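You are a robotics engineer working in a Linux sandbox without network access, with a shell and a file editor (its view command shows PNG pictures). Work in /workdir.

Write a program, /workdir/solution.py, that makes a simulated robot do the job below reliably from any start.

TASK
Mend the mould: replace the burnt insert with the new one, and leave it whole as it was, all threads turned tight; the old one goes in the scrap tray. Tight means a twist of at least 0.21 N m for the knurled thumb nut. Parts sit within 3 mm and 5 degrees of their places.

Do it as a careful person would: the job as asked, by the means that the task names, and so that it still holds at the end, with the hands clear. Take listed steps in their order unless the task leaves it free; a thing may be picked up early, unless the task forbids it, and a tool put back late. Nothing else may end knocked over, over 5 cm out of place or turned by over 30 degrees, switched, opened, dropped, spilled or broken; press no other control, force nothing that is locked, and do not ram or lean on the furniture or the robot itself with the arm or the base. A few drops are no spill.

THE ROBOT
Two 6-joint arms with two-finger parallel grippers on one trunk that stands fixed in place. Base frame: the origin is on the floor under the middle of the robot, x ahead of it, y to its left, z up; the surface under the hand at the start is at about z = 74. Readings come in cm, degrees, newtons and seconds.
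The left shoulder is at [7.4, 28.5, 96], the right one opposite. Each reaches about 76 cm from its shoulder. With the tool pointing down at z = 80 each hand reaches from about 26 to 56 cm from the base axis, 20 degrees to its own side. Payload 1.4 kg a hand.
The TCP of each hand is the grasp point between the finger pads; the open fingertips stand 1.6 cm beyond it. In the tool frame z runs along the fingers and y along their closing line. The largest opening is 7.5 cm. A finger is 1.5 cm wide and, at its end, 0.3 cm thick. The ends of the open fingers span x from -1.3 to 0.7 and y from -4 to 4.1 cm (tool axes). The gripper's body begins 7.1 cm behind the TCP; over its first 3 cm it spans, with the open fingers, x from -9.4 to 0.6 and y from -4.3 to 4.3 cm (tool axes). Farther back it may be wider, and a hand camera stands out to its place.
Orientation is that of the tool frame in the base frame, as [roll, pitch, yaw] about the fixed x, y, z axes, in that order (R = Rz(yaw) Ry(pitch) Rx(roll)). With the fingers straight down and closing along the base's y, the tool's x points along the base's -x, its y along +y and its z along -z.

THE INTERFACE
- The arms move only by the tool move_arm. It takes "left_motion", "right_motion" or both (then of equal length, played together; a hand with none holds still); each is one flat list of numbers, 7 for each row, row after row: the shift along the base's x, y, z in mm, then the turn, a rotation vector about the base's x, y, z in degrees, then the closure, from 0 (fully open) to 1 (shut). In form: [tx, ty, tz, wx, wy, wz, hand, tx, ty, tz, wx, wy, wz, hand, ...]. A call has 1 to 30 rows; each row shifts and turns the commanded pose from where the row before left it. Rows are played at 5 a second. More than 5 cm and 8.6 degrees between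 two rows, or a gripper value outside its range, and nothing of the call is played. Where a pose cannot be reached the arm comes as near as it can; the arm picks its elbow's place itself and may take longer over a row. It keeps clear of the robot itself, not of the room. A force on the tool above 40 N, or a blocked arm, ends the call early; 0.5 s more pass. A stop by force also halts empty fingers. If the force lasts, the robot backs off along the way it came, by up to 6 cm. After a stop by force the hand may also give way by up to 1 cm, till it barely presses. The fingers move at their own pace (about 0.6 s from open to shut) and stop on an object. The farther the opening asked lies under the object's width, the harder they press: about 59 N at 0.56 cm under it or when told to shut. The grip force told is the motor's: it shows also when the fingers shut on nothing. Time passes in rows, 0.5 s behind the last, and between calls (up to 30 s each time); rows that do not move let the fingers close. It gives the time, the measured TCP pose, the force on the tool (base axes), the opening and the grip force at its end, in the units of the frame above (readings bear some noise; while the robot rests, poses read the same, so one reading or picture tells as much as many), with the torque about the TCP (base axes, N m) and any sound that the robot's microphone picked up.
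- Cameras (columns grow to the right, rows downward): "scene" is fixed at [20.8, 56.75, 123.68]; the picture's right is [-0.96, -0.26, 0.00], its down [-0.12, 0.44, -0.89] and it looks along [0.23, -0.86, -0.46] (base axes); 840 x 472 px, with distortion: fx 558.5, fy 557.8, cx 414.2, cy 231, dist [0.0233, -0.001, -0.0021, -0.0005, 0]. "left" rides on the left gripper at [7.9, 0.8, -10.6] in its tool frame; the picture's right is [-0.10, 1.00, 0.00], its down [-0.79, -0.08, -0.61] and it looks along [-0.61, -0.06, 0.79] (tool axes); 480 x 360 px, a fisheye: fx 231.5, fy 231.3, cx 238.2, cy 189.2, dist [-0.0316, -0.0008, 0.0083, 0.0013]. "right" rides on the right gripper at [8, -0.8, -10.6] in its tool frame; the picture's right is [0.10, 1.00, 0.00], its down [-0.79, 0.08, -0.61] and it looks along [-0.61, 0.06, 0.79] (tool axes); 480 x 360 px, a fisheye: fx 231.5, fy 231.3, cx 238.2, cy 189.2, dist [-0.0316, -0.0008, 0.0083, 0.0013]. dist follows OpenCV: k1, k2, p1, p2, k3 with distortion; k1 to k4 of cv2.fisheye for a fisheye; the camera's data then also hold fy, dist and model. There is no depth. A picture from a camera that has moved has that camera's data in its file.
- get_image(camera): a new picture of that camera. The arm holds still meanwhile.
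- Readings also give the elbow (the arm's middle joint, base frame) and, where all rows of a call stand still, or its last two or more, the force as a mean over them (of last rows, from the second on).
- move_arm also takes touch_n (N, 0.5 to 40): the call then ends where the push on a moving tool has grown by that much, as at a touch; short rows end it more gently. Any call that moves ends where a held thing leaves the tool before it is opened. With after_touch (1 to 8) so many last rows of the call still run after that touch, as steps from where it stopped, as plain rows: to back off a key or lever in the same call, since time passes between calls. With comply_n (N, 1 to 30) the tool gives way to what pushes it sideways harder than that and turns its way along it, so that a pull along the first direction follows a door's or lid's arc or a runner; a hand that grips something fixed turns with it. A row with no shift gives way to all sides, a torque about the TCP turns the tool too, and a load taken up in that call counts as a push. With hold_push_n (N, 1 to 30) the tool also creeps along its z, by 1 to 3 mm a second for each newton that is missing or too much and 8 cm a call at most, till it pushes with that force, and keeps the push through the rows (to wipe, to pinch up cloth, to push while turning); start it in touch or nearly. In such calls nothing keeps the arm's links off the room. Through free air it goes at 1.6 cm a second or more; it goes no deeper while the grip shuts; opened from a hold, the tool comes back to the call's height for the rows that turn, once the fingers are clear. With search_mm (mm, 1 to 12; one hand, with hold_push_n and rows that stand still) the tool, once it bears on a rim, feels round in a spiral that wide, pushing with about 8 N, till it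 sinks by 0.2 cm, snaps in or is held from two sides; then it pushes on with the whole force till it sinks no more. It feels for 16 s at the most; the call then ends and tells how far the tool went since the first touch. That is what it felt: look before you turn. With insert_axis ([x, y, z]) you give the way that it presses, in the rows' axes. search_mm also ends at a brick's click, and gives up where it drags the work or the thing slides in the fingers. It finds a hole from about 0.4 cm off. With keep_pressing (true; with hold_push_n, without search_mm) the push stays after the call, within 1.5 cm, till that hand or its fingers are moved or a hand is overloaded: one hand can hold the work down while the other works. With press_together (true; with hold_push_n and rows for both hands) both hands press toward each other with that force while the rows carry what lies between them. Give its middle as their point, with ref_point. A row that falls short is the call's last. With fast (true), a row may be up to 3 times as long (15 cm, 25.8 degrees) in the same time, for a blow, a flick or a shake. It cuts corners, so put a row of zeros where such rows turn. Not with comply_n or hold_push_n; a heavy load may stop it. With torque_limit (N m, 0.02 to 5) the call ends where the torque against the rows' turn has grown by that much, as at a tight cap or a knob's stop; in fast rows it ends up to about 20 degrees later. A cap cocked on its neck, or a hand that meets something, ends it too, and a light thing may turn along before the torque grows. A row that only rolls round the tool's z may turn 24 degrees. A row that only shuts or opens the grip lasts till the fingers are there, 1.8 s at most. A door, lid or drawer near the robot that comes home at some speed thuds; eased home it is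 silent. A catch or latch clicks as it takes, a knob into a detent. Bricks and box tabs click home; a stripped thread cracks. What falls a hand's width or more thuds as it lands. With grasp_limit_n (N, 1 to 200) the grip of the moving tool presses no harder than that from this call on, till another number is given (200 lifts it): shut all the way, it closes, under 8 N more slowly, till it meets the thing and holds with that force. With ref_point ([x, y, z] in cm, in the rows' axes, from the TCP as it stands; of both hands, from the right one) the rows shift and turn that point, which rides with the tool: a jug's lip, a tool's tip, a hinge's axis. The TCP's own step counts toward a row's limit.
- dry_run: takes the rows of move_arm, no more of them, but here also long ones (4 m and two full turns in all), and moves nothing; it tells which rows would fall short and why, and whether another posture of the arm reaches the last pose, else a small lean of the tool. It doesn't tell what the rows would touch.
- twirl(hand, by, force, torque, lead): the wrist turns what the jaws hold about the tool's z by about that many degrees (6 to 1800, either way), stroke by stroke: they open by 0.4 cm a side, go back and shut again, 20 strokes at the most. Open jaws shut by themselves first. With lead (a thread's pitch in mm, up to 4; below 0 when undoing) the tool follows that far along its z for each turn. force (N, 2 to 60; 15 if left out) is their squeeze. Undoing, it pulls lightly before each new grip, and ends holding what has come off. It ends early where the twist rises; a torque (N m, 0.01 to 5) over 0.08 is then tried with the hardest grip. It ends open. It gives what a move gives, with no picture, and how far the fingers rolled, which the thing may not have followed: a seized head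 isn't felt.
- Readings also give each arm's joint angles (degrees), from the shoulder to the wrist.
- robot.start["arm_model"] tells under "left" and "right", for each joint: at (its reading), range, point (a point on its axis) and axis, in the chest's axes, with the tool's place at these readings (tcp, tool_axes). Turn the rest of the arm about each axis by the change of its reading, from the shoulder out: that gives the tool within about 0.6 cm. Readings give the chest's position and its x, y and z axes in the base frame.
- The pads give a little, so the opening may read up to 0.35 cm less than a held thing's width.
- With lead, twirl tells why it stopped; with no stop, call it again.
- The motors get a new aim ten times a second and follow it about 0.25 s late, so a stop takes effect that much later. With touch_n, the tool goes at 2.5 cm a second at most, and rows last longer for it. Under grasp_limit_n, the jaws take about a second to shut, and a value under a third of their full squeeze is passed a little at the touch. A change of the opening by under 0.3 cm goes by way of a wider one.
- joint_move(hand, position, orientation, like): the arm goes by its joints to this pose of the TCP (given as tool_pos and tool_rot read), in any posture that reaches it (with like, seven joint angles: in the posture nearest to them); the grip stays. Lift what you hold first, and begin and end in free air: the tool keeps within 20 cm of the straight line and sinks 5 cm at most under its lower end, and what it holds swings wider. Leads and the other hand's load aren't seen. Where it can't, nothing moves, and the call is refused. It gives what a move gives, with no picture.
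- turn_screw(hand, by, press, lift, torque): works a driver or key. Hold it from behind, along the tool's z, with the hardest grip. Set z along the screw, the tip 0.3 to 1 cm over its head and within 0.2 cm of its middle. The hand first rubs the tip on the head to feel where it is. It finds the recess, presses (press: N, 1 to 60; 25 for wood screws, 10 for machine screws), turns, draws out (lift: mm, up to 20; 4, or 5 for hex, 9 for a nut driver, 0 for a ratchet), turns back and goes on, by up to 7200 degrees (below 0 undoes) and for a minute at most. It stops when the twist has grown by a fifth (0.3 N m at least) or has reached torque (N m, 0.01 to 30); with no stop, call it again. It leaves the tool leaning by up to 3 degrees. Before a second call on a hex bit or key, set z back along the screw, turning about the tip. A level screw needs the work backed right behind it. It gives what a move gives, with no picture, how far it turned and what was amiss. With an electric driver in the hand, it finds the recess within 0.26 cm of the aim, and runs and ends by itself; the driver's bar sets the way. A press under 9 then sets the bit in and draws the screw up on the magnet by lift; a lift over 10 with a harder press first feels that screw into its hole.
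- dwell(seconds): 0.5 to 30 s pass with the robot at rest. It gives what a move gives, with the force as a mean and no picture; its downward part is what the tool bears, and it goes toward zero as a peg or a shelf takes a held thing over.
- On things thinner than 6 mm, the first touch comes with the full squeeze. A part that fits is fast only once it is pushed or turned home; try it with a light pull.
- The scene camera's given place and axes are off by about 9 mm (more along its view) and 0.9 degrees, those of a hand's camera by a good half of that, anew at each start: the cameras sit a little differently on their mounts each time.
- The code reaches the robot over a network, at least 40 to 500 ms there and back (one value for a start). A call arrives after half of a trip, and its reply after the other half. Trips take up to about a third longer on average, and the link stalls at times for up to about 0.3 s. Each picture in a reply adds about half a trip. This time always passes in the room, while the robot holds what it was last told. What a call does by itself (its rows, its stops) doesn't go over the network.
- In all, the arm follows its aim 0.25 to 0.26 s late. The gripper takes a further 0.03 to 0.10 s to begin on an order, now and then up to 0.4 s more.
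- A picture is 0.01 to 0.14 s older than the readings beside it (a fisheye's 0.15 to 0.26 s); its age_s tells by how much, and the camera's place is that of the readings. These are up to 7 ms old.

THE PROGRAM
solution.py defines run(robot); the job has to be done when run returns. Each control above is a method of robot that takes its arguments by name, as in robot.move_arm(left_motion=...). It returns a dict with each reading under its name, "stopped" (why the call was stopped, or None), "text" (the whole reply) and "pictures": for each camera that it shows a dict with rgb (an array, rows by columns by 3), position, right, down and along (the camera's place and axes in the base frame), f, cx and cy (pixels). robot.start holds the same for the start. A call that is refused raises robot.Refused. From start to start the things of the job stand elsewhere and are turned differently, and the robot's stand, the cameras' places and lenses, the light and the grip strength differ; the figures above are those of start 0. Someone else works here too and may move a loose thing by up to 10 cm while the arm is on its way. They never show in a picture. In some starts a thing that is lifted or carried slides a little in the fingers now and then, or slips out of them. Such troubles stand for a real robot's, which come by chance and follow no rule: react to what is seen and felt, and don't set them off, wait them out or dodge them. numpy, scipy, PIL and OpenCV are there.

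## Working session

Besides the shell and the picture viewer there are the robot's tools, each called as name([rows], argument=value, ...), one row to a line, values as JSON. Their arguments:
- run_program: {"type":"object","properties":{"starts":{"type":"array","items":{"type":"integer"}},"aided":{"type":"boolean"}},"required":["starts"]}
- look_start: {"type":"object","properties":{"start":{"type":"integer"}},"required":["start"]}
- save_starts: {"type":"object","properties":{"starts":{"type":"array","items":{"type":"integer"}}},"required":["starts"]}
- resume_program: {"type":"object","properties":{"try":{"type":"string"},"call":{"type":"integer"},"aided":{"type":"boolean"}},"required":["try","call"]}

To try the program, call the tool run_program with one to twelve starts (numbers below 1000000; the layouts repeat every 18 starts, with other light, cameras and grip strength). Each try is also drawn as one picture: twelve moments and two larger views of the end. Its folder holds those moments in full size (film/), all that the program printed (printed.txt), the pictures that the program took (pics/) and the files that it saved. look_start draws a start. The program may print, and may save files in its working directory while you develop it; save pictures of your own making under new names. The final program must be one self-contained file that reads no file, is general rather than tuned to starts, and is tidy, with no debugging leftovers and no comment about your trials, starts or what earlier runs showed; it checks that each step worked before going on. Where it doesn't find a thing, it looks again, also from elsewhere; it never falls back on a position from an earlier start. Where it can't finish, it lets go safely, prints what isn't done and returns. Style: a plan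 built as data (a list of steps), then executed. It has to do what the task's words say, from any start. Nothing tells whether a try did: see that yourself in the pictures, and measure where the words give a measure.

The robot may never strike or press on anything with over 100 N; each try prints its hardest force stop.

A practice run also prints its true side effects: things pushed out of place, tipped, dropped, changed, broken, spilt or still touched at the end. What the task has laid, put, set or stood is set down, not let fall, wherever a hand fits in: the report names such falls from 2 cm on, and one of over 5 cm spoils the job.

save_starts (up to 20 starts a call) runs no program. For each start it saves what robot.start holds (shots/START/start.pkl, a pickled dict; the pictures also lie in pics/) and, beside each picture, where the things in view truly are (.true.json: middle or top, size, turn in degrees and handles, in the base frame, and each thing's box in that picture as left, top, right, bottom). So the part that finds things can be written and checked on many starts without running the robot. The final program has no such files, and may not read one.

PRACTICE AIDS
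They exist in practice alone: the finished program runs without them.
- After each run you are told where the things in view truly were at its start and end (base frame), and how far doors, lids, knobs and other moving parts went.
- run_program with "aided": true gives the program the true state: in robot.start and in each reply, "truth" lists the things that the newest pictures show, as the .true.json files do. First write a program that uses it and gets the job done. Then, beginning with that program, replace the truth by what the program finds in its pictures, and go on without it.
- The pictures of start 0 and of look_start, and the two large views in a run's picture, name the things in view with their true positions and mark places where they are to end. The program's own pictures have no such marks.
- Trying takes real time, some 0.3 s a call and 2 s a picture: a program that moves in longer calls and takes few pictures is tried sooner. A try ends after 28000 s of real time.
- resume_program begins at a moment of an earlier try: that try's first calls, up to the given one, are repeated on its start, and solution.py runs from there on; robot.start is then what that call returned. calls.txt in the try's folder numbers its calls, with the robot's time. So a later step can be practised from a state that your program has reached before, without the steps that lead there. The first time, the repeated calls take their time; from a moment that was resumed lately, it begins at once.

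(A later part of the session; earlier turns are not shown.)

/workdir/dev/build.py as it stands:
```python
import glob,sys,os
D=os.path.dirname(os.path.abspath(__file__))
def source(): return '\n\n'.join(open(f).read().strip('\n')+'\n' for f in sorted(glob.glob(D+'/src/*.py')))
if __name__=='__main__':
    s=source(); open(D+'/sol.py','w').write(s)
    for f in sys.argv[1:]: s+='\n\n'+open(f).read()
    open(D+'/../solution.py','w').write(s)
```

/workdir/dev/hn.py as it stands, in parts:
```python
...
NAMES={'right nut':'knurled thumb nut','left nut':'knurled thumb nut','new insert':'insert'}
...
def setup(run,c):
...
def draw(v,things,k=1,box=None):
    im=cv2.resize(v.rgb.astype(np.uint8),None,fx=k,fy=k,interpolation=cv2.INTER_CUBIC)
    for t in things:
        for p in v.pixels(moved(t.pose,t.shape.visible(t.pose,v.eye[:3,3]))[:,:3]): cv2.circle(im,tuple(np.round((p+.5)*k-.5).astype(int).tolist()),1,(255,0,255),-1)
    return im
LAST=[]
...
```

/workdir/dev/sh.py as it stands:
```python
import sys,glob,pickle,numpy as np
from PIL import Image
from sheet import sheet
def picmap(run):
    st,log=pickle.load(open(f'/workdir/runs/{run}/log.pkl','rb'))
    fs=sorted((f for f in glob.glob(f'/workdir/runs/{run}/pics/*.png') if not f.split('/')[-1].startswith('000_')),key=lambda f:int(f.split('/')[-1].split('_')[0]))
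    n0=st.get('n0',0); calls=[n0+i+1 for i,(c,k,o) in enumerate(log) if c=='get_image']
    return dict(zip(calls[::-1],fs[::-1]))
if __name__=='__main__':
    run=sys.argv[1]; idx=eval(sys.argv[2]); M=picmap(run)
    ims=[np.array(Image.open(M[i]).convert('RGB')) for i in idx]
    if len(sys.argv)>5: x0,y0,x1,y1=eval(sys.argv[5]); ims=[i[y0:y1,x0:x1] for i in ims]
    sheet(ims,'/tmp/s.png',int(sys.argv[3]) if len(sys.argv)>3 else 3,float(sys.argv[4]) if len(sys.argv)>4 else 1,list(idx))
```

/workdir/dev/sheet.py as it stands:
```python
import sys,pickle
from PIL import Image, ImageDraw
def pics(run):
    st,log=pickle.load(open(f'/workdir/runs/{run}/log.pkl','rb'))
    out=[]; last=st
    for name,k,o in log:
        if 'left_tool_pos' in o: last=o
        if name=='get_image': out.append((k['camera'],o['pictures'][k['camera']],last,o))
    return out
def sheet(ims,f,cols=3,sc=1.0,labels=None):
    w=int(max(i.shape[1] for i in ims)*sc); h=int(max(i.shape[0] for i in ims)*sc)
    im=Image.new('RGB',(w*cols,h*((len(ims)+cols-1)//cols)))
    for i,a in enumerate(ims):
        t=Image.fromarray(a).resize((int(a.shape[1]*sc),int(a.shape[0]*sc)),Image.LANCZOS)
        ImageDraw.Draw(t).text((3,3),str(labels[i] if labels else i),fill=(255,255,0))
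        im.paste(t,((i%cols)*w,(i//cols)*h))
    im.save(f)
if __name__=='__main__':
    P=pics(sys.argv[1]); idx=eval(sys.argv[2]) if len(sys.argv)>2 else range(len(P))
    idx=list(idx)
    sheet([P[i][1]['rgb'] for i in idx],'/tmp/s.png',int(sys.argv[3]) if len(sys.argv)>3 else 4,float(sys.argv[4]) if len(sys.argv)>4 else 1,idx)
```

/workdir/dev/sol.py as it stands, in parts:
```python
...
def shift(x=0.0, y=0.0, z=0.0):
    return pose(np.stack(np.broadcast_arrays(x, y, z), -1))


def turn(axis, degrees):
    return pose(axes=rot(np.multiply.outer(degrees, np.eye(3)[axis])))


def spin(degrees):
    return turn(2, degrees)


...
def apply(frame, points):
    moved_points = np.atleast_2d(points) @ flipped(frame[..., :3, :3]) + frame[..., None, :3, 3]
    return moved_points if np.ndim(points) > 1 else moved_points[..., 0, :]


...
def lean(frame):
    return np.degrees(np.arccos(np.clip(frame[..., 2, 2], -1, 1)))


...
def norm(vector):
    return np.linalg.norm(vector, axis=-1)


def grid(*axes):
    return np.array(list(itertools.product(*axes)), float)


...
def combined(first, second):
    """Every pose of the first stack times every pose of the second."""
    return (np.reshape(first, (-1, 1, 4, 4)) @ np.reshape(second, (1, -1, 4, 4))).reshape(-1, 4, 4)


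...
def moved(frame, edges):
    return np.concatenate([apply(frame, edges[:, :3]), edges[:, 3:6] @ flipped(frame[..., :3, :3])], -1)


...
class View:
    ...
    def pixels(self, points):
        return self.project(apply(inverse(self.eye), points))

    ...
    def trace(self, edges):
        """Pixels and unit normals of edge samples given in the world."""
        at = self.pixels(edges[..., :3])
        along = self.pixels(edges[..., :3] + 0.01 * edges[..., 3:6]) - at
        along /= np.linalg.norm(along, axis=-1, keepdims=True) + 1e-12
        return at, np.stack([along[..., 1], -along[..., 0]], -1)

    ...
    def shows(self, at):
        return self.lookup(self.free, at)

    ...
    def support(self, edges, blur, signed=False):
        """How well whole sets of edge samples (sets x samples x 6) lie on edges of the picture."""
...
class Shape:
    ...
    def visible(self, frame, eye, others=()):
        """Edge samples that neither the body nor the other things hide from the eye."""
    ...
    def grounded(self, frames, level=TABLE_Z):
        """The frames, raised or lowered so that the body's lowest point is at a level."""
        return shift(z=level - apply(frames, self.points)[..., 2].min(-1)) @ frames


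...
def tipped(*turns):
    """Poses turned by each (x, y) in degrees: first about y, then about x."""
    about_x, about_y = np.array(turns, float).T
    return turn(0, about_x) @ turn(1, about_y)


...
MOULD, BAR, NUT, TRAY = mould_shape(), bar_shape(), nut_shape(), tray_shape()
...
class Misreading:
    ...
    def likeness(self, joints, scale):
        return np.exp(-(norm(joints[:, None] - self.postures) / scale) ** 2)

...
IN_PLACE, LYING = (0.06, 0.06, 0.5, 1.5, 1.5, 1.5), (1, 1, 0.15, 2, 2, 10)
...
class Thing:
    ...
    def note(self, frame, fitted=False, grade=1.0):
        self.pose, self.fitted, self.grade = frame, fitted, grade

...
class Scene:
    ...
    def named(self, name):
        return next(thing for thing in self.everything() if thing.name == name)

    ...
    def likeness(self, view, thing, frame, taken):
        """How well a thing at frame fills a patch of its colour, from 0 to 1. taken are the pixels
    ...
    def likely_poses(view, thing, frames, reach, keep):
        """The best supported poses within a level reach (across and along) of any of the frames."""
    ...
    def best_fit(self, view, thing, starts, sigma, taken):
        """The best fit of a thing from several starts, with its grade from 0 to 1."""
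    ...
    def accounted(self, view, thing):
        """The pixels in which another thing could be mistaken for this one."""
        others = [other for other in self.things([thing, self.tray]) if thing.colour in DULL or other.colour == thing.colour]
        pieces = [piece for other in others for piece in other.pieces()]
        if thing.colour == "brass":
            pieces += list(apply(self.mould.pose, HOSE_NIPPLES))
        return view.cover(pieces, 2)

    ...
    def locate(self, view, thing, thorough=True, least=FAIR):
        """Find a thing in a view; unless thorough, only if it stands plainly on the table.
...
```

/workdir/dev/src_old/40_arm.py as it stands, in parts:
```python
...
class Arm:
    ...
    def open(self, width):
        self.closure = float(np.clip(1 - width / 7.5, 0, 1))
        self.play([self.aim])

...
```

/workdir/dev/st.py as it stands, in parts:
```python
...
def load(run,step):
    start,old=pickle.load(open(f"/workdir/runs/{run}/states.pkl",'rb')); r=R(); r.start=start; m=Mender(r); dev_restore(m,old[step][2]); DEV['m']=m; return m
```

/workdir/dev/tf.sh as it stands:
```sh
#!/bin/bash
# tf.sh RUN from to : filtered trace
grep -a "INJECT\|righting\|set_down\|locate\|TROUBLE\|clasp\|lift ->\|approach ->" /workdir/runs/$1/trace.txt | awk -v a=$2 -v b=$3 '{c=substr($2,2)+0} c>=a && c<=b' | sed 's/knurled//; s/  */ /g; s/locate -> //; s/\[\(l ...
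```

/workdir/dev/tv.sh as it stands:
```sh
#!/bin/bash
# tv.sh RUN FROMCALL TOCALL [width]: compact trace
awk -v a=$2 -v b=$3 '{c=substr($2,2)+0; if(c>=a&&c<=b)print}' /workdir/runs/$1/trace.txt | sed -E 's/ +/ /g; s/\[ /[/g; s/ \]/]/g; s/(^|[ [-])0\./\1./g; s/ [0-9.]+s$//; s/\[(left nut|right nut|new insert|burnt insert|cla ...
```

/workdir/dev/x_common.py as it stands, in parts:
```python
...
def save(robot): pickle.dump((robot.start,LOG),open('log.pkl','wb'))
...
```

View /tmp/s.png

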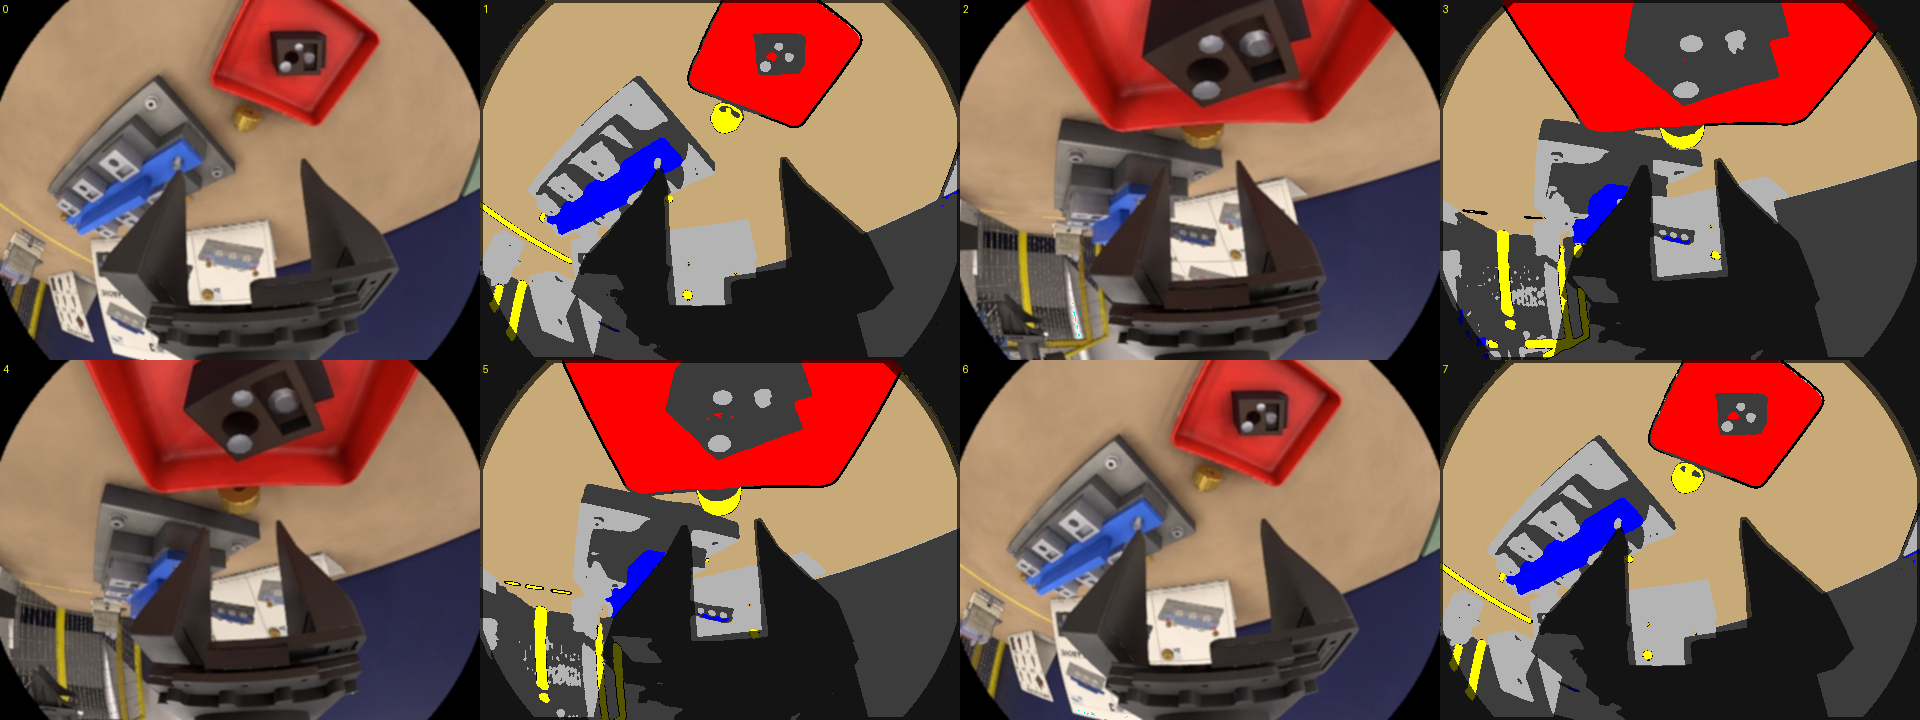

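```bash
cd /workdir/dev && ./tv.sh 028_start360 304 309 200; python3 - <<'E'
import pickle,numpy as np
for run,cs in(('028_start360',(306,307,308,320,321)),):
    st,log=pickle.load(open(f'/workdir/runs/{run}/log.pkl','rb'))
    for c in cs:
        k,a,o=log[c-1]
        if 'right_tool_pos' in o: print(c,k,o['right_tool_pos'],o['right_tool_rot'],o['right_contact_force'],o['right_wrist_torque'],o['right_width'],o['right_joint angles'],o['stopped'])
E
echo 358; ./tf.sh 028_start358 412 500 | head -50
```

```text
c304 look r [40.02 -39.42 79.54] yaw -80 tilt -41 .86/218 [-.07 .06 -.08 -.05 -. .11]
c304 locate -> left nut True .91 < A0.94 T0.66 L0.93 L0.48> [T [39.7, -38.7, 75.5] yaw -172.0 tilt 90 est-true [-. .01 -.1] lean 91.5]
c305 settle -> miss [-.02 .01 .03 -.01 -.37 -.1] lead [-.01 .01 .02 -.01 -.18 -.05]
c306 look r [40.04 -39.5 79.25] yaw -81 tilt -44 .84/217 [-.05 -.04 -.02 .01 . -.13]
c306 locate -> left nut True .89 < A0.91 T0.64 L0.92 L0.72> [T [39.7, -38.7, 75.5] yaw -172.0 tilt 90 est-true [.01 .01 -.07] lean 94.1]
c307 TROUBLE the fingers met something on the way down to the left nut
c307 recover 
307 move_arm [40.31, -39.94, 77.53] [179.1, -47.0, 97.0] [0.1, 0.9, 1.9] [-0.16, -0.14, -0.01] 4.3 [-34.9, 69.5, 0.0, 66.7, 78.8, 56.3, 37.6] None
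308 move_arm [40.34, -39.9, 80.48] [179.4, -47.2, 96.8] [0.6, 0.0, -0.1] [0.0, 0.0, -0.03] 4.3 [-34.8, 65.7, 0.0, 67.2, 82.3, 56.2, 37.6] None
321 move_arm [40.16, -40.01, 77.27] [178.5, -45.6, 99.3] [0.0, 0.8, 2.4] [-0.25, 0.0, 0.01] 4.28 [-34.5, 69.4, 0.0, 66.6, 78.3, 57.8, 36.6] None
358
c412 INJECT right nut [ 46.39 -26.18 81.54] yaw 94 tilt 0
c414 TROUBLE the right nut slipped out of the fingers
c419 right nut False 0.00 < T0.74 L0.79>  [47.0, -46.4, 75.5] yaw -29.0 tilt 90 est-true [ 0.55 20.49 7.14] lean 0.1]
c421 right nut False 0.00 <>  [47.0, -46.4, 75.5] yaw -29.0 tilt 90 est-true [ 0.55 20.49 7.14] lean 0.1]
c423 right nut True 0.81 < T0.72 L0.90>  [47.0, -46.4, 75.5] yaw -29.0 tilt 90 est-true [ 0.09 -0.3 -0.14] lean 89.0]
c423 righting -> right nut right cost 12.9 from [ 44.42 -46.91 76.2 ] yaw -124 tilt 7 to [ 42.12 -33.19 76.2 ] yaw -84 tilt 7 lean 89>89
c426 right nut True 0.82 < A0.84 N0.74 L0.85 L0.49>  [47.0, -46.4, 75.5] yaw -29.0 tilt 90 est-true [ 0.03 -0.21 -0.13] lean 88.9]
c429 right nut True 0.84 < A0.87 N0.75 L0.84 L0.47>  [47.0, -46.4, 75.5] yaw -29.0 tilt 90 est-true [ 0.01 -0.19 -0.12] lean 87.8]
c430 approach -> miss [ 0.02 -0.04 0.07 -0.1 0.03 -0.09]
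c431 clasp -> w 2.79 41.1N  [47.0, -46.4, 75.4] yaw -29.0 tilt 90 est-true [ 0.01 -0.19 -0.02] lean 87.8]
c433 lift -> True  [47.0, -46.4, 78.1] yaw -29.0 tilt 90 est-true [-0. -0.22 -0.06] lean 92.0]
c433 set_down right nut [ 42. -32. 75.35] yaw -84 tilt 89
c439 right nut True 0.84 < N0.76 L0.87>  [43.5, -33.2, 75.5] yaw 10.0 tilt 90 est-true [ 0.01 0.01 -0.12] lean 89.9]
c442 right nut False 0.00 < T0.69 L0.70>  [43.5, -33.2, 75.5] yaw 10.0 tilt 90 est-true [ 0.01 0.01 -0.12] lean 89.9]
c444 right nut True 0.78 < T0.66 L0.81>  [43.5, -33.2, 75.5] yaw 10.0 tilt 90 est-true [ 0.24 0.02 -0.39] lean 177.9]
c446 right nut True 0.78 < A0.75 T0.76 L0.81>  [43.5, -33.2, 75.5] yaw 10.0 tilt 90 est-true [ 0.32 -0.53 -0.39] lean 177.7]
c446 righting -> right nut right cost 26.9 from [ 42.16 -34.04 75.98] yaw -87 tilt -38 to [ 40.05 -32.26 76.15] yaw -80 tilt 40 lean 178>104
c449 right nut True 0.87 < A0.71 T0.63 L0.91 L0.58>  [43.5, -33.2, 75.5] yaw 10.0 tilt 90 est-true [ 0.01 -0.02 -0.1 ] lean 89.6]
c449 TROUBLE the right nut lies otherwise than it was seen before
c450 righting -> right nut right cost 20.1 from [ 41.91 -33.86 76.18] yaw -85 tilt -36 to [ 41.81 -33.6 76.06] yaw -65 tilt 44 lean 90>10
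c453 right nut False 0.87 < A0.58 T0.69 L0.67 L0.47>  [43.5, -33.2, 75.5] yaw 10.0 tilt 90 est-true [ 0.01 -0.02 -0.1 ] lean 89.6]
c453 TROUBLE the right nut is not where it was
c456 right nut True 0.71 < T0.71 L0.74>  [43.5, -33.2, 75.5] yaw 10.0 tilt 90 est-true [-0.07 -0.11 0.2 ] lean 137.3]
c458 right nut True 0.84 < A0.79 T0.78 L0.88>  [43.5, -33.2, 75.5] yaw 10.0 tilt 90 est-true [ 0.32 0.07 -0.42] lean 178.9]
c458 righting -> right nut right cost 27.5 from [ 41.96 -33.33 75.96] yaw -130 tilt -36 to [ 38.05 -32.26 76.15] yaw -80 tilt 40 lean 179>104
c462 right nut True 0.72 < A0.75 L0.75>  [43.5, -33.2, 75.5] yaw 10.0 tilt 90 est-true [ 0.06 -0.3 0.2 ] lean 175.2]
c464 right nut False 0.72 < A0.68 L0.71>  [43.5, -33.2, 75.5] yaw 10.0 tilt 90 est-true [ 0.06 -0.3 0.2 ] lean 175.2]
c464 TROUBLE the right nut is not where it was
c467 right nut True 0.72 < T0.72 L0.67>  [43.5, -33.2, 75.5] yaw 10.0 tilt 90 est-true [ 0.19 -0.32 -0.48] lean 0.0]
c469 right nut True 0.81 < T0.76 T0.76 L0.85>  [43.5, -33.2, 75.5] yaw 10.0 tilt 90 est-true [ 0.29 0.07 -0.39] lean 178.0]
c469 righting -> right nut right cost 28.5 from [ 41.45 -33.03 75.69] yaw 0 tilt 46 to [ 39.67 -33.43 76.42] yaw -60 tilt -28 lean 178>104
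c472 right nut True 0.88 < A0.58 L0.91>  [43.5, -33.2, 75.5] yaw 10.0 tilt 90 est-true [ 0.33 0.16 -0.11] lean 89.8]
c472 TROUBLE the right nut lies otherwise than it was seen before
c473 righting -> right nut right cost 28.7 from [ 42.23 -33.71 76.16] yaw -84 tilt -36 to [ 41.82 -33.59 76.06] yaw -67 tilt 44 lean 90>10
c476 right nut False 0.88 < A0.58 T0.67 L0.64 L0.50>  [43.5, -33.2, 75.5] yaw 10.0 tilt 90 est-true [ 0.33 0.16 -0.11] lean 89.8]
c476 TROUBLE the right nut is not where it was
c480 right nut False 0.00 < T0.68 L0.71>  [43.5, -33.2, 75.5] yaw 10.0 tilt 90 est-true [ 0.33 0.16 -0.11] lean 89.8]
c482 right nut True 0.78 < T0.74 L0.78 L0.82>  [43.5, -33.2, 75.5] yaw 10.0 tilt 90 est-true [ 0.04 -0.2 -0.44] lean 0.5]
c484 right nut True 0.89 < T0.82 T0.77 L0.93>  [43.5, -33.2, 75.5] yaw 10.0 tilt 90 est-true [ 0.02 -0.05 -0.12] lean 89.0]
c484 righting -> right nut right cost 29.6 from [ 41.95 -33.97 76.12] yaw -85 tilt -41 to [ 41.69 -33.33 75.91] yaw -65 tilt 48 lean 89>0
c487 right nut True 0.93 < A0.96 T0.61 L0.94 L0.64>  [43.5, -33.2, 75.5] yaw 10.0 tilt 90 est-true [-0.01 0.02 -0.09] lean 91.5]
c490 right nut True 0.85 < A0.84 T0.63 L0.88 L0.88>  [43.5, -33.2, 75.5] yaw 10.0 tilt 90 est-true [-0.02 0.05 -0.08] lean 93.4]
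c491 TROUBLE the fingers met something on the way down to the right nut
c495 right nut True 0.75 < T0.69 L0.78>  [43.5, -33.2, 75.5] yaw 10.0 tilt 90 est-true [-0.07 -0.18 0.2 ] lean 136.7]
c497 right nut True 0.78 < A0.79 T0.76 L0.82>  [43.5, -33.2, 75.5] yaw 10.0 tilt 90 est-true [ 0.27 0.05 -0.41] lean 178.4]
c499 right nut True 0.81 < A0.84 T0.78 L0.84>  [43.5, -33.2, 75.5] yaw 10.0 tilt 90 est-true [ 0.33 -0.56 -0.38] lean 177.3]
c499 righting -> right nut right cost 36.3 from [ 42.05 -34.06 75.98] yaw -106 tilt -39 to [ 40.05 -32.26 76.15] yaw -80 tilt 40 lean 177>104
```

```bash
cd /workdir/dev && python3 - <<'E'
import pickle,numpy as np
np.set_printoptions(precision=2,suppress=True,linewidth=200)
for run,cs in(('028_start360',(303,305,307,308,319,321)),('028_start358',(486,488,489,491,492))):
    st,log=pickle.load(open(f'/workdir/runs/{run}/log.pkl','rb'))
    for c in cs:
        k,a,o=log[c-1]
        if 'right_tool_pos' in o and 'right_motion' in a: print(c,np.reshape(a['right_motion'],(-1,7)).sum(0)[:6],o['right_tool_pos'],o['right_tool_rot'],o['right_contact_force'],o['right_wrist_torque'],o['right_joint angles'],o['right_elbow'])
print(st['arm_model']['right']['range'])
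E
python3 sh.py 028_start360 "[295,297,300,311,315,325,327,329]" 4 1.0
```

```text
303 [ -2.3   -4.9  -31.2    9.04   5.43 -17.44] [39.98, -39.89, 80.0] [180.0, -41.4, 97.8] [-1.8, 1.9, 0.3] [-0.03, -0.03, 0.0] [-33.8, 61.3, 0.0, 72.7, 76.3, 60.4, 40.2] [27.0, -43.81, 108.65]
305 [ 1.1  -0.3   0.6   2.63  0.82  0.3 ] [40.06, -39.95, 79.72] [-178.9, -44.4, 96.5] [-0.5, -0.1, 0.1] [0.02, -0.03, 0.04] [-34.3, 64.5, 0.0, 69.3, 79.5, 58.8, 39.3] [27.23, -44.89, 107.33]
307 [ -0.2    0.   -31.8    2.51  -0.41  -0.68] [40.31, -39.94, 77.53] [179.1, -47.0, 97.0] [0.1, 0.9, 1.9] [-0.16, -0.14, -0.01] [-34.9, 69.5, 0.0, 66.7, 78.8, 56.3, 37.6] [27.78, -45.36, 105.34]
308 [ 3.1   0.   41.6   0.23 -0.29 -0.11] [40.34, -39.9, 80.48] [179.4, -47.2, 96.8] [0.6, 0.0, -0.1] [0.0, 0.0, -0.03] [-34.8, 65.7, 0.0, 67.2, 82.3, 56.2, 37.6] [27.39, -44.98, 106.72]
319 [-0.1   1.   -0.8   2.98  0.85  0.03] [40.01, -39.85, 79.78] [179.4, -43.5, 97.1] [-0.5, 1.0, 0.7] [0.02, 0.01, -0.02] [-34.4, 62.7, 0.0, 72.2, 76.9, 58.5, 39.6] [26.93, -44.37, 108.34]
321 [  0.    -0.5  -32.3    2.26  -0.21   1.75] [40.16, -40.01, 77.27] [178.5, -45.6, 99.3] [0.0, 0.8, 2.4] [-0.25, 0.0, 0.01] [-34.5, 69.4, 0.0, 66.6, 78.3, 57.8, 36.6] [27.97, -45.2, 105.36]
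486 [  7.1  -14.3  -94.3   47.27  21.44 -31.06] [43.97, -33.94, 79.57] [-174.0, -39.5, 92.1] [-1.8, 1.6, -0.3] [0.01, 0.05, -0.01] [-23.9, 61.6, 0.0, 71.6, 72.6, 58.5, 54.4] [29.11, -40.1, 108.75]
488 [0.2  0.3  0.4  2.36 1.02 1.51] [43.85, -34.05, 79.24] [-172.8, -42.2, 92.7] [-1.2, 1.2, 1.1] [-0.02, -0.03, -0.02] [-24.2, 65.4, 0.0, 66.8, 77.1, 57.5, 51.5] [29.55, -40.62, 107.04]
489 [ 0.6   0.3   0.6   0.03 -0.19 -0.03] [43.97, -33.91, 79.27] [-173.1, -42.3, 92.6] [1.0, -0.1, -1.2] [0.01, 0.06, 0.0] [-24.1, 65.2, 0.0, 67.2, 76.7, 57.1, 51.9] [29.97, -40.5, 106.82]
491 [ -0.1    0.   -31.3    2.1   -0.36   0.61] [44.19, -33.96, 76.88] [-174.6, -44.3, 94.3] [0.5, -0.6, 3.9] [-0.32, 0.05, 0.12] [-24.4, 70.4, 0.0, 63.9, 76.0, 55.6, 49.5] [30.49, -40.98, 104.73]
492 [ 1.4  -0.1  37.8  -0.17 -0.2   0.06] [44.12, -33.92, 79.81] [-174.3, -44.4, 94.1] [3.2, -1.5, -1.3] [0.0, -0.08, -0.03] [-24.4, 66.5, 0.0, 64.8, 79.3, 55.6, 49.5] [29.79, -40.93, 106.5]
[[-148.0, 173.0], [-88.0, 118.0], [0.0, 0.0], [2.0, 175.0], [-88.0, 88.0], [2.0, 178.0], [-118.0, 118.0]]
```

View /tmp/s.png

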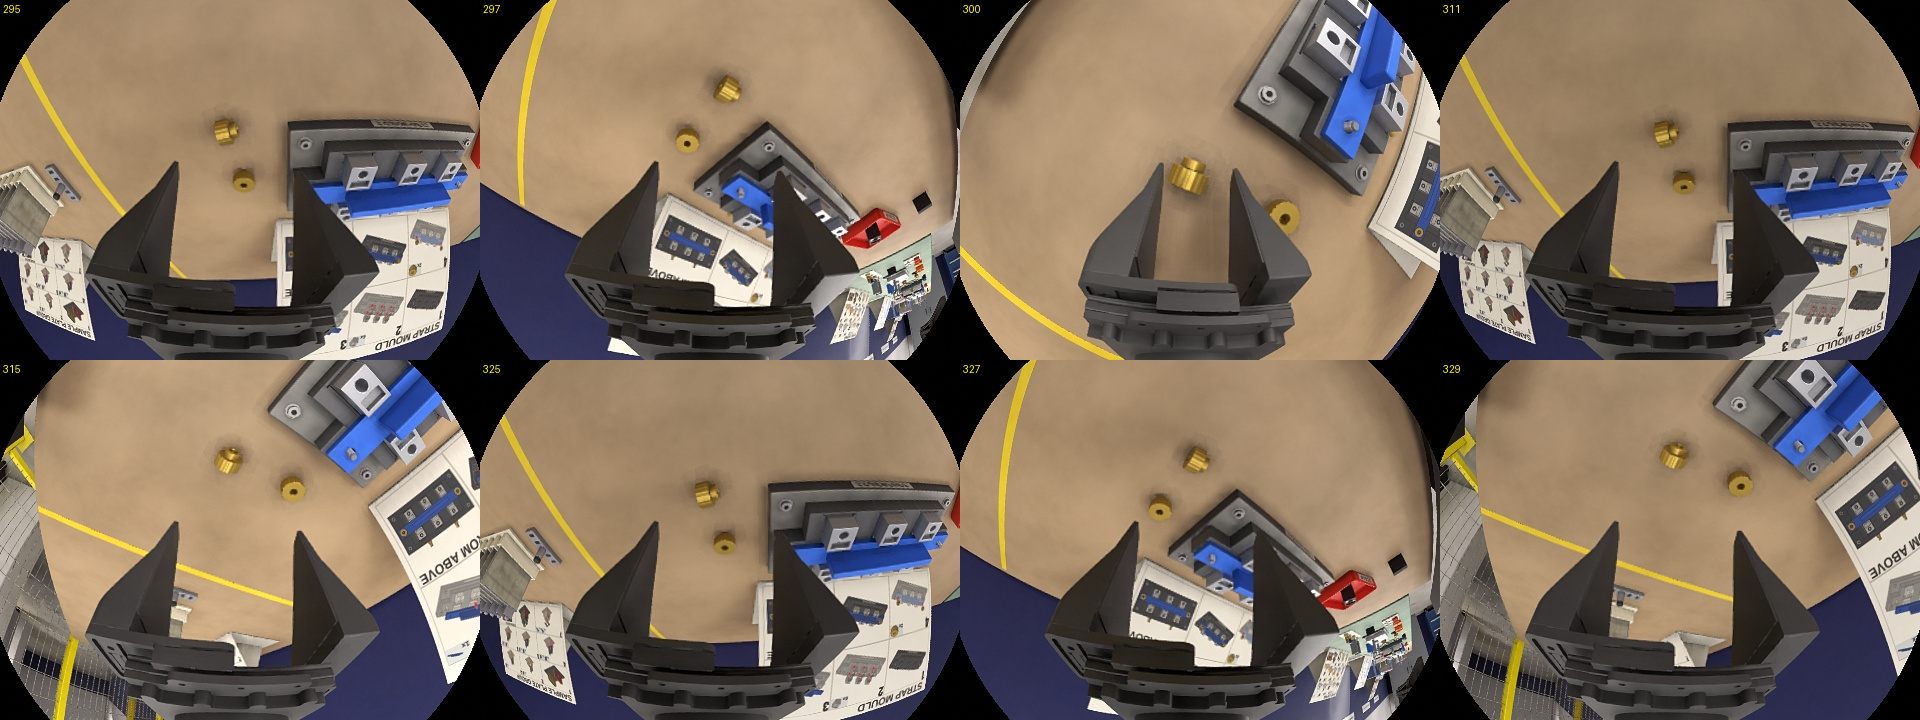

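```bash
cd /workdir/dev && cat > t9.py <<'E'
"""collect views of fallen loose things"""
from hn import *
import re,os
cases=[]
for run in sorted(os.listdir('/workdir/runs')):
    if run[:3] not in('022','023','024','025','026','027','028') or not os.path.exists(f'/workdir/runs/{run}/views.pkl'): continue
    for l in open(f'/workdir/runs/{run}/trace.txt',errors='ignore'):
        m=re.match(r'\s*[\d.]+ c(\d+)\s+locate -> (left nut|right nut|burnt insert|new insert|clamp bar)  (True|False) .*? true \[(.*?)\] yaw (\S+) tilt (\d+)',l)
        if m and int(m[6])>8: cases.append((run,int(m[1]),m[2],eval(m[4]),int(m[6])))
cases=list({(c[0],c[1],c[2]):c for c in cases}.values())
pickle.dump(cases,open('/tmp/fallen.pkl','wb'))
from collections import Counter
print(Counter((c[2][-3:],int(round(c[4]/22.5)*22.5)) for c in cases)); print(Counter((c[0],c[2]) for c in cases))
E
python3 t9.py | head; ./tf.sh 028_start369 440 560 | head -44
```

```text
Counter({('nut', 90): 242, ('ert', 135): 178, ('ert', 45): 126, ('ert', 22): 70, ('ert', 67): 41, ('nut', 180): 35, ('ert', 90): 32, ('nut', 45): 27, ('bar', 112): 23, ('ert', 180): 5, ('nut', 22): 4})
Counter({('022_start300', 'burnt insert'): 178, ('027_start340', 'left nut'): 125, ('028_start367', 'burnt insert'): 113, ('022_start308', 'burnt insert'): 79, ('028_start369', 'left nut'): 50, ('028_start360', 'left nut'): 31, ('028_start358', 'right nut'): 30, ('028_start362', 'left nut'): 24, ('026_start340', 'left nut'): 19, ('025_start324', 'burnt insert'): 17, ('025_start327', 'burnt insert'): 15, ('022_start307', 'left nut'): 13, ('022_start301', 'clamp bar'): 12, ('025_start328', 'burnt insert'): 11, ('022_start305', 'burnt insert'): 8, ('022_start304', 'burnt insert'): 7, ('025_start325', 'burnt insert'): 6, ('028_start365', 'left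 nut'): 5, ('028_start366', 'clamp bar'): 5, ('025_start326', 'burnt insert'): 4, ('025_start329', 'burnt insert'): 4, ('025_start334', 'left nut'): 4, ('025_start335', 'burnt insert'): 4, ('028_start365', 'right nut'): 4, ('022_start306', 'clamp bar'): 3, ('025_start330', 'new insert'): 3, ('025_start332', 'burnt insert'): 3, ('025_start333', 'clamp bar'): 3, ('028_start364', 'left nut'): 3})
c450 left nut True 0.89 < N0.68 N0.69 L0.93>  [44.0, 29.8, 75.5] yaw -14.0 tilt 90 est-true [ 0.25 -0.23 -0.14] lean 89.8]
c450 TROUBLE the left nut lies otherwise than it was seen before
c451 righting -> left nut left cost 17.4 from [41.83 28.91 76.03] yaw 81 tilt 30 to [42. 33.99 76.33] yaw -80 tilt -42 lean 90>18
c454 left nut True 0.88 < A0.91 N0.65 L0.91>  [44.0, 29.8, 75.5] yaw -14.0 tilt 90 est-true [ 0.38 0.03 -0.11] lean 91.4]
c456 left nut True 0.88 < A0.91 L0.91>  [44.0, 29.8, 75.5] yaw -14.0 tilt 90 est-true [ 0.39 0.13 -0.09] lean 90.6]
c457 approach -> miss [-0.03 0.02 -0.05 -0.13 0.01 -0.09]
c458 clasp -> w 2.75 54.3N  [44.1, 29.8, 75.4] yaw -13.0 tilt 90 est-true [0.29 0.13 0.01] lean 90.6]
c460 lift -> True  [44.0, 29.8, 78.1] yaw -13.0 tilt 90 est-true [0.28 0.2 0.02] lean 90.5]
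c460 set_down left nut [42. 34. 74.22] yaw -80 tilt -18
c461 INJECT left nut [42.64 31.6 78.09] yaw 55 tilt -78
c463 TROUBLE the left nut slipped out of the fingers
c468 left nut True 0.87 < T0.76 T0.47 L0.92 L0.64>  [40.6, 25.8, 75.0] yaw 15.0 tilt 180 est-true [ 0.01 -0.31 0.08] lean 179.0]
c468 righting -> left nut left cost 81.1 from [38.29 25.66 76.01] yaw -17 tilt 7 to [42.05 29.77 76.01] yaw 103 tilt 7 lean 179>179
c471 left nut True 0.85 < A0.87 T0.71 L0.88>  [40.6, 25.8, 75.0] yaw 15.0 tilt 180 est-true [ 0.09 -0.24 0.09] lean 178.5]
c473 left nut True 0.87 < A0.90 T0.64 L0.89>  [40.6, 25.8, 75.0] yaw 15.0 tilt 180 est-true [ 0.03 -0.19 0.11] lean 178.0]
c474 approach -> miss [-0.02 0.04 0.02 0.12 -0.11 -0.02]
c475 clasp -> w 2.78 54.9N  [40.6, 25.7, 75.1] yaw 15.0 tilt 180 est-true [ 0.03 -0.09 0.01] lean 178.0]
c477 lift -> True  [40.5, 25.8, 77.7] yaw 15.0 tilt 180 est-true [ 0.08 -0.21 0.04] lean 178.0]
c477 set_down left nut [42. 30. 76.13] yaw 103 tilt 1
c483 left nut True 0.87 < N0.86 L0.90>  [44.2, 29.8, 75.0] yaw 134.0 tilt 180 est-true [ 0.2 -0.21 0.08] lean 178.8]
c483 righting -> left nut left cost 82.1 from [41.92 30.04 76.02] yaw -48 tilt 5 to [42.03 29.76 76.02] yaw 97 tilt 6 lean 179>179
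c486 left nut True 0.83 < A0.86 T0.84 L0.84>  [44.2, 29.8, 75.0] yaw 134.0 tilt 180 est-true [-0.04 -1.19 0.03] lean 0.1]
c486 TROUBLE the left nut lies otherwise than it was seen before
c489 left nut passing True 0.84 < T0.84 T0.44>  [44.2, 29.8, 75.0] yaw 134.0 tilt 180 est-true [-0.5 -0.29 0. ] lean 0.0]
c489 left nut True 0.86 < T0.83 T0.84 T0.44 L0.90 L0.65 L0.68>  [44.2, 29.8, 75.0] yaw 134.0 tilt 180 est-true [-0.07 -0.33 0.12] lean 177.3]
c489 righting -> left nut left cost 30.1 from [41.12 29.81 75.73] yaw -5 tilt 45 to [41.71 27.51 76.39] yaw 60 tilt -34 lean 177>104
c492 left nut True 0.84 < A0.82 T0.07 L0.87 L0.43>  [44.2, 29.8, 75.0] yaw 134.0 tilt 180 est-true [-0.98 -0.13 0.09] lean 178.7]
c494 left nut True 0.81 < A0.86 L0.84 L0.42>  [44.2, 29.8, 75.0] yaw 134.0 tilt 180 est-true [-1.54 -0.32 0.1 ] lean 178.2]
c495 approach -> miss [ 0.08 0.02 0.06 0.09 -0.02 -0.07]
c496 TROUBLE the fingers did not close on the left nut
c500 left nut True 0.87 < T0.78 T0.47 L0.91 L0.65 L0.60>  [45.4, 30.0, 75.0] yaw 99.0 tilt 180 est-true [-0.07 -0.38 0.15] lean 176.2]
c500 righting -> left nut left cost 29.2 from [42.37 30.29 75.74] yaw -26 tilt 46 to [41.71 27.51 76.39] yaw 60 tilt -34 lean 176>104
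c503 left nut True 0.86 < A0.85 L0.89>  [45.4, 30.0, 75.0] yaw 99.0 tilt 180 est-true [-0.36 -0.18 0.1 ] lean 178.2]
c507 left nut True 0.86 < A0.83 L0.89>  [45.4, 30.0, 75.0] yaw 99.0 tilt 180 est-true [-0.36 -0.44 0.11] lean 177.9]
c510 left nut True 0.84 < A0.86 T0.67 L0.88>  [45.4, 30.0, 75.0] yaw 99.0 tilt 180 est-true [ 0.02 -0.58 0.09] lean 178.5]
c511 approach -> miss [-0.08 0.01 -0.06 -0.09 0.06 -0.19]
c512 clasp -> w 2.74 54.4N  [45.4, 30.1, 75.1] yaw 100.0 tilt 180 est-true [ 0.02 -0.68 -0.01] lean 178.5]
c514 lift -> True  [45.3, 29.9, 77.7] yaw 99.0 tilt 179 est-true [ 0.12 -0.67 -0.05] lean 178.8]
c514 set_down left nut [42. 28. 75.83] yaw 60 tilt -76
c521 left nut True 0.85 < L0.88>  [43.5, 27.5, 75.5] yaw 148.0 tilt 90 est-true [ 0.72 -0.52 0.14] lean 89.4]
c524 left nut True 0.78 < T0.69 T0.45 L0.81 L0.65 L0.49>  [43.5, 27.5, 75.5] yaw 148.0 tilt 90 est-true [-0.16 -0.5 0.19] lean 139.6]
c526 left nut True 0.92 < A0.76 N0.67 L0.96>  [43.5, 27.5, 75.5] yaw 148.0 tilt 90 est-true [ 0.33 -0.28 -0.13] lean 90.8]
c526 righting -> left nut left cost 15.4 from [41.26 26.81 76.14] yaw -119 tilt -37 to [41.92 26.44 76.06] yaw -79 tilt 44 lean 91>10
c530 left nut True 0.85 < A0.89 N0.63 L0.87>  [43.5, 27.5, 75.5] yaw 148.0 tilt 90 est-true [ 0.15 0.28 -0.1 ] lean 90.4]
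```

```bash
cd /workdir/dev && cat > t10.py <<'E'
"""evaluate locate on fallen things: python3 t10.py nut|ert|bar step offset"""
from hn import *
from collections import Counter,defaultdict
cases=pickle.load(open('/tmp/fallen.pkl','rb')); kind=sys.argv[1]
by=defaultdict(list)
for c in cases:
    if c[2].endswith(kind): by[c[0]].append(c)
sel=[c for r in by for c in by[r][:int(sys.argv[2])]][int(sys.argv[3])::2]
res=Counter(); t0=time.process_time(); bad=[]
for run,c,name,centre,tilt in sel:
    try: sc,v,arm,T=setup(run,c)
    except Exception as e: continue
    th=sc.named(name); x=[t for t in T if t['name']==NAMES.get(name,name) and t['centre']==centre]
    if not x or norm(x[0]['at']-v.eye[:3,3])>26: continue
    at=v.pixels(x[0]['at'][None]+grid(*[(-1,1)]*3))
    if v.shows(at).mean()<0.9: continue
    th.note(shift(*x[0]['at']+(1,1,5))@turn(0,20),grade=0.0); th.upset=True; LAST.clear()
    ok=sc.locate(v,th); e=apply(th.pose,th.shape.middle)-x[0]['at']
    r='none' if not ok else 'good' if abs(lean(th.pose)-tilt)<12 and norm(e)<2 else 'wrong'
    res[r]+=1; res[r+' sum']+=round(th.grade,2)
    if r!='good' : bad.append((run,c,name)); print(run,c,r,tilt,f"{lean(th.pose):.0f} {th.grade:.2f} d{norm(x[0]['at']-v.eye[:3,3]):.0f}",e if ok else '',LAST)
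print(dict(res),f"{(time.process_time()-t0)/len(sel):.1f}s each")
pickle.dump(bad,open(f'/tmp/bad{sys.argv[3]}.pkl','wb'))
E
(timeout 570 python3 t10.py nut 30 0 > /tmp/a.txt 2>&1 & timeout 570 python3 t10.py nut 30 1 > /tmp/b.txt 2>&1; wait); tail -qn1 /tmp/a.txt /tmp/b.txt; cat /tmp/a.txt | cut -c1-170 | head -30
```

```text
{} 0.3s each
{} 0.4s each
{} 0.3s each
```

```bash
cd /workdir/dev && sed -i "s/t\['centre'\]==centre/t['centre']==list(centre)/" t10.py; (timeout 570 python3 t10.py nut 30 0 > /tmp/a.txt 2>&1 & timeout 570 python3 t10.py nut 30 1 > /tmp/b.txt 2>&1; wait); tail -qn1 /tmp/a.txt /tmp/b.txt; cat /tmp/a.txt | cut -c1-170 | head -30
```

```text
{'good': 47, 'good sum': np.float64(40.350000000000016), 'none': 17, 'none sum': 0.0, 'wrong': 24, 'wrong sum': np.float64(18.290000000000003)} 1.0s each
{'good': 47, 'good sum': np.float64(40.150000000000006), 'wrong': 23, 'wrong sum': np.float64(17.360000000000003), 'none': 19, 'none sum': 0.0} 1.2s each
026_start340 328 none 48 20 0.00 d25  [('P', 0.0), ('T', 0.69), ('A', 0.77)]
026_start340 332 wrong 48 0 0.73 d25 [ 0.15  0.05 -0.25] [('P', 0.0), ('T', 0.75), ('A', 0.8)]
028_start358 442 none 90 20 0.00 d24  [('P', 0.0), ('T', 0.69), ('L', 0.7)]
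028_start358 446 wrong 90 178 0.77 d25 [ 0.28 -0.56 -0.39] [('P', 0.0), ('T', 0.76), ('L', 0.81)]
028_start358 453 none 90 20 0.00 d17  [('P', 0.0), ('T', 0.69), ('T', 0.0), ('L', 0.67), ('L', 0.47)]
028_start358 458 wrong 90 179 0.83 d25 [ 0.32  0.04 -0.42] [('P', 0.0), ('T', 0.78), ('L', 0.88)]
028_start358 464 none 90 20 0.00 d17  [('P', 0.0), ('T', 0.0), ('L', 0.71)]
028_start358 469 wrong 90 178 0.81 d25 [ 0.29  0.05 -0.39] [('P', 0.0), ('T', 0.76), ('L', 0.85)]
028_start358 476 none 90 20 0.00 d17  [('P', 0.0), ('T', 0.67), ('T', 0.0), ('L', 0.64), ('L', 0.5)]
028_start358 482 wrong 90 0 0.77 d24 [ 0.03 -0.2  -0.44] [('P', 0.0), ('T', 0.0), ('T', 0.74), ('L', 0.78), ('L', 0.82)]
028_start358 495 wrong 90 137 0.74 d24 [-0.08 -0.17  0.2 ] [('P', 0.0), ('T', 0.69), ('L', 0.78)]
028_start358 499 wrong 90 177 0.80 d25 [ 0.29 -0.58 -0.38] [('P', 0.0), ('T', 0.78), ('L', 0.84)]
028_start358 506 none 90 20 0.00 d17  [('P', 0.0), ('T', 0.66), ('L', 0.74)]
028_start360 295 wrong 90 45 0.79 d25 [ 0.44 -0.26 -0.24] [('P', 0.0), ('T', 0.79), ('L', 0.83)]
028_start360 313 wrong 90 179 0.75 d24 [ 0.29  0.09 -0.42] [('P', 0.0), ('T', 0.74), ('L', 0.79)]
028_start360 325 wrong 90 137 0.75 d25 [ 0.03 -0.24  0.2 ] [('P', 0.0), ('T', 0.75), ('L', 0.8)]
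028_start360 329 wrong 90 0 0.82 d25 [ 0.09 -0.33 -0.45] [('P', 0.0), ('T', 0.84), ('L', 0.83)]
028_start360 343 none 90 20 0.00 d17  [('P', 0.0), ('T', 0.67), ('T', 0.0), ('L', 0.71), ('L', 0.69)]
028_start360 349 wrong 90 179 0.77 d24 [ 0.32 -0.07 -0.42] [('P', 0.0), ('T', 0.75), ('L', 0.81)]
028_start360 355 wrong 90 131 0.77 d24 [-0.12 -0.14  0.33] [('P', 0.0), ('T', 0.78), ('L', 0.81)]
028_start360 359 wrong 90 179 0.75 d25 [ 0.22 -0.55 -0.42] [('P', 0.0), ('T', 0.75), ('L', 0.8)]
028_start360 373 wrong 90 0 0.79 d24 [ 0.15 -0.3  -0.5 ] [('P', 0.0), ('T', 0.81), ('L', 0.82)]
028_start362 328 wrong 90 46 0.71 d24 [ 0.2  -0.22 -0.18] [('P', 0.0), ('T', 0.67), ('L', 0.76)]
028_start362 370 wrong 90 43 0.70 d24 [ 0.14  0.01 -0.18] [('P', 0.0), ('T', 0.59), ('L', 0.75)]
028_start362 375 none 90 20 0.00 d16  [('P', 0.0), ('T', 0.0), ('A', 0.46)]
028_start362 382 none 90 20 0.00 d16  [('P', 0.0), ('T', 0.0), ('T', 0.0), ('A', 0.59), ('L', 0.38)]
028_start364 319 none 54 20 0.00 d16  [('P', 0.0), ('T', 0.58), ('A', 0.7)]
028_start365 439 wrong 19 0 0.71 d16 [-0.04  0.05 -0.21] [('P', 0.0), ('T', 0.73), ('A', 0.69)]
028_start369 187 none 180 20 0.00 d14  [('P', 0.0)]
028_start369 193 none 180 20 0.00 d15  [('P', 0.0)]
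```

```bash
cd /workdir/dev && cat > t11.py <<'E'
from hn import *
cases={(c[0],c[1],c[2]):c for c in pickle.load(open('/tmp/fallen.pkl','rb'))}
bad=pickle.load(open('/tmp/bad0.pkl','rb')); ims=[]
for k in bad[::2][:16]:
    run,c,name,centre,tilt=cases[k]; sc,v,arm,T=setup(run,c); th=sc.named(name)
    x=[t for t in T if t['name']==NAMES.get(name,name) and t['centre']==list(centre)][0]
    fr=NUT.grounded(combined(spin(np.arange(0,360,15)),tipped((0,tilt)))); mid=apply(fr,NUT.middle); fr=shift(*((x['at']-mid)*(1,1,0)).T)@fr
    taken=sc.accounted(v,th); gs=[]
    for f in fr:
        st=sc.likely_poses(v,th,[f],0.6,1); gs.append(sc.best_fit(v,th,st,LYING,taken))
    g,f=max(gs,key=lambda e:e[0]); 
    if f is None: continue
    th.note(f); e=NUT.visible(f,v.eye[:3,3]); sup=v.support(moved(f,e)[None],1.5)[0]
    print(run,c,tilt,f"{g:.2f} sup {sup:.2f} n {len(e)} like {sc.likeness(v,th,f,taken):.2f}",np.round([x[0] for x in gs],2))
    u,w=v.pixels(x['at']).astype(int); im=draw(v,[th],5); m=cv2.resize(v.colours['brass'].astype(np.uint8)*255,None,fx=5,fy=5,interpolation=0)
    cut=lambda im:cv2.getRectSubPix(im,(230,230),(float(u*5),float(w*5)))
    ims+= [cut(im),np.dstack([cut(m)]*3)]
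ims+=[ims[0]*0]*(-len(ims)%8)
Image.fromarray(np.vstack([np.hstack(ims[i:i+8]) for i in range(0,len(ims),8)])).save('/tmp/s.png')
E
python3 t11.py | cut -c1-190 | head -20
```

```text
026_start340 328 48 0.85 sup 0.30 n 85 like 0.96 [0.65 0.62 0.65 0.59 0.6  0.7  0.   0.   0.63 0.68 0.64 0.64 0.66 0.65 0.6  0.64 0.66 0.66 0.56 0.6  0.67 0.85 0.75 0.75]
028_start358 442 90 0.90 sup 0.28 n 84 like 1.00 [0.61 0.69 0.   0.7  0.65 0.67 0.75 0.68 0.6  0.65 0.68 0.6  0.64 0.59 0.   0.   0.   0.89 0.89 0.9  0.   0.62 0.67 0.59]
028_start358 453 90 0.91 sup 0.36 n 68 like 1.00 [0.55 0.   0.   0.   0.   0.   0.   0.   0.   0.53 0.56 0.   0.56 0.7  0.   0.   0.58 0.   0.91 0.9  0.   0.   0.   0.  ]
028_start358 464 90 0.90 sup 0.33 n 76 like 1.00 [0.55 0.6  0.58 0.   0.55 0.51 0.63 0.67 0.   0.55 0.48 0.   0.52 0.49 0.   0.   0.   0.   0.9  0.64 0.   0.   0.   0.  ]
028_start358 476 90 0.87 sup 0.30 n 75 like 1.00 [0.55 0.53 0.   0.46 0.   0.   0.   0.6  0.   0.   0.53 0.49 0.6  0.66 0.   0.5  0.   0.   0.84 0.87 0.   0.   0.   0.  ]
028_start358 495 90 0.90 sup 0.30 n 86 like 1.00 [0.59 0.73 0.72 0.63 0.   0.63 0.72 0.73 0.66 0.   0.68 0.67 0.62 0.   0.61 0.7  0.   0.9  0.88 0.86 0.67 0.63 0.66 0.59]
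028_start358 506 90 0.92 sup 0.34 n 61 like 1.00 [0.63 0.66 0.   0.   0.53 0.   0.   0.61 0.   0.   0.   0.   0.56 0.59 0.   0.   0.   0.   0.92 0.91 0.   0.62 0.   0.55]
028_start360 313 90 0.93 sup 0.38 n 79 like 1.00 [0.7  0.78 0.74 0.67 0.59 0.68 0.58 0.   0.67 0.61 0.69 0.66 0.78 0.79 0.66 0.73 0.68 0.81 0.93 0.92 0.66 0.69 0.69 0.63]
028_start360 329 90 0.91 sup 0.43 n 77 like 1.00 [0.75 0.77 0.67 0.6  0.69 0.78 0.75 0.79 0.72 0.75 0.78 0.73 0.72 0.67 0.74 0.73 0.74 0.72 0.91 0.91 0.7  0.67 0.7  0.68]
028_start360 349 90 0.92 sup 0.40 n 79 like 1.00 [0.65 0.71 0.76 0.62 0.69 0.69 0.58 0.   0.66 0.63 0.71 0.72 0.78 0.78 0.7  0.65 0.68 0.74 0.92 0.92 0.69 0.74 0.72 0.69]
028_start360 359 90 0.93 sup 0.43 n 77 like 1.00 [0.77 0.79 0.63 0.5  0.65 0.76 0.7  0.78 0.74 0.75 0.78 0.78 0.7  0.6  0.61 0.76 0.68 0.64 0.93 0.93 0.72 0.69 0.67 0.69]
028_start362 328 90 0.86 sup 0.28 n 78 like 0.96 [0.69 0.69 0.   0.62 0.69 0.7  0.61 0.6  0.82 0.86 0.86 0.6  0.   0.67 0.72 0.72 0.7  0.57 0.57 0.62 0.66 0.67 0.62 0.65]
028_start362 375 90 0.40 sup 0.29 n 68 like 0.25 [0.28 0.   0.33 0.26 0.   0.   0.   0.38 0.4  0.39 0.36 0.36 0.   0.   0.   0.   0.36 0.3  0.   0.4  0.35 0.37 0.33 0.3 ]
028_start369 207 90 0.90 sup 0.32 n 84 like 1.00 [0.65 0.68 0.62 0.6  0.   0.56 0.71 0.65 0.6  0.62 0.64 0.6  0.   0.6  0.64 0.67 0.65 0.9  0.87 0.63 0.61 0.   0.   0.  ]
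```

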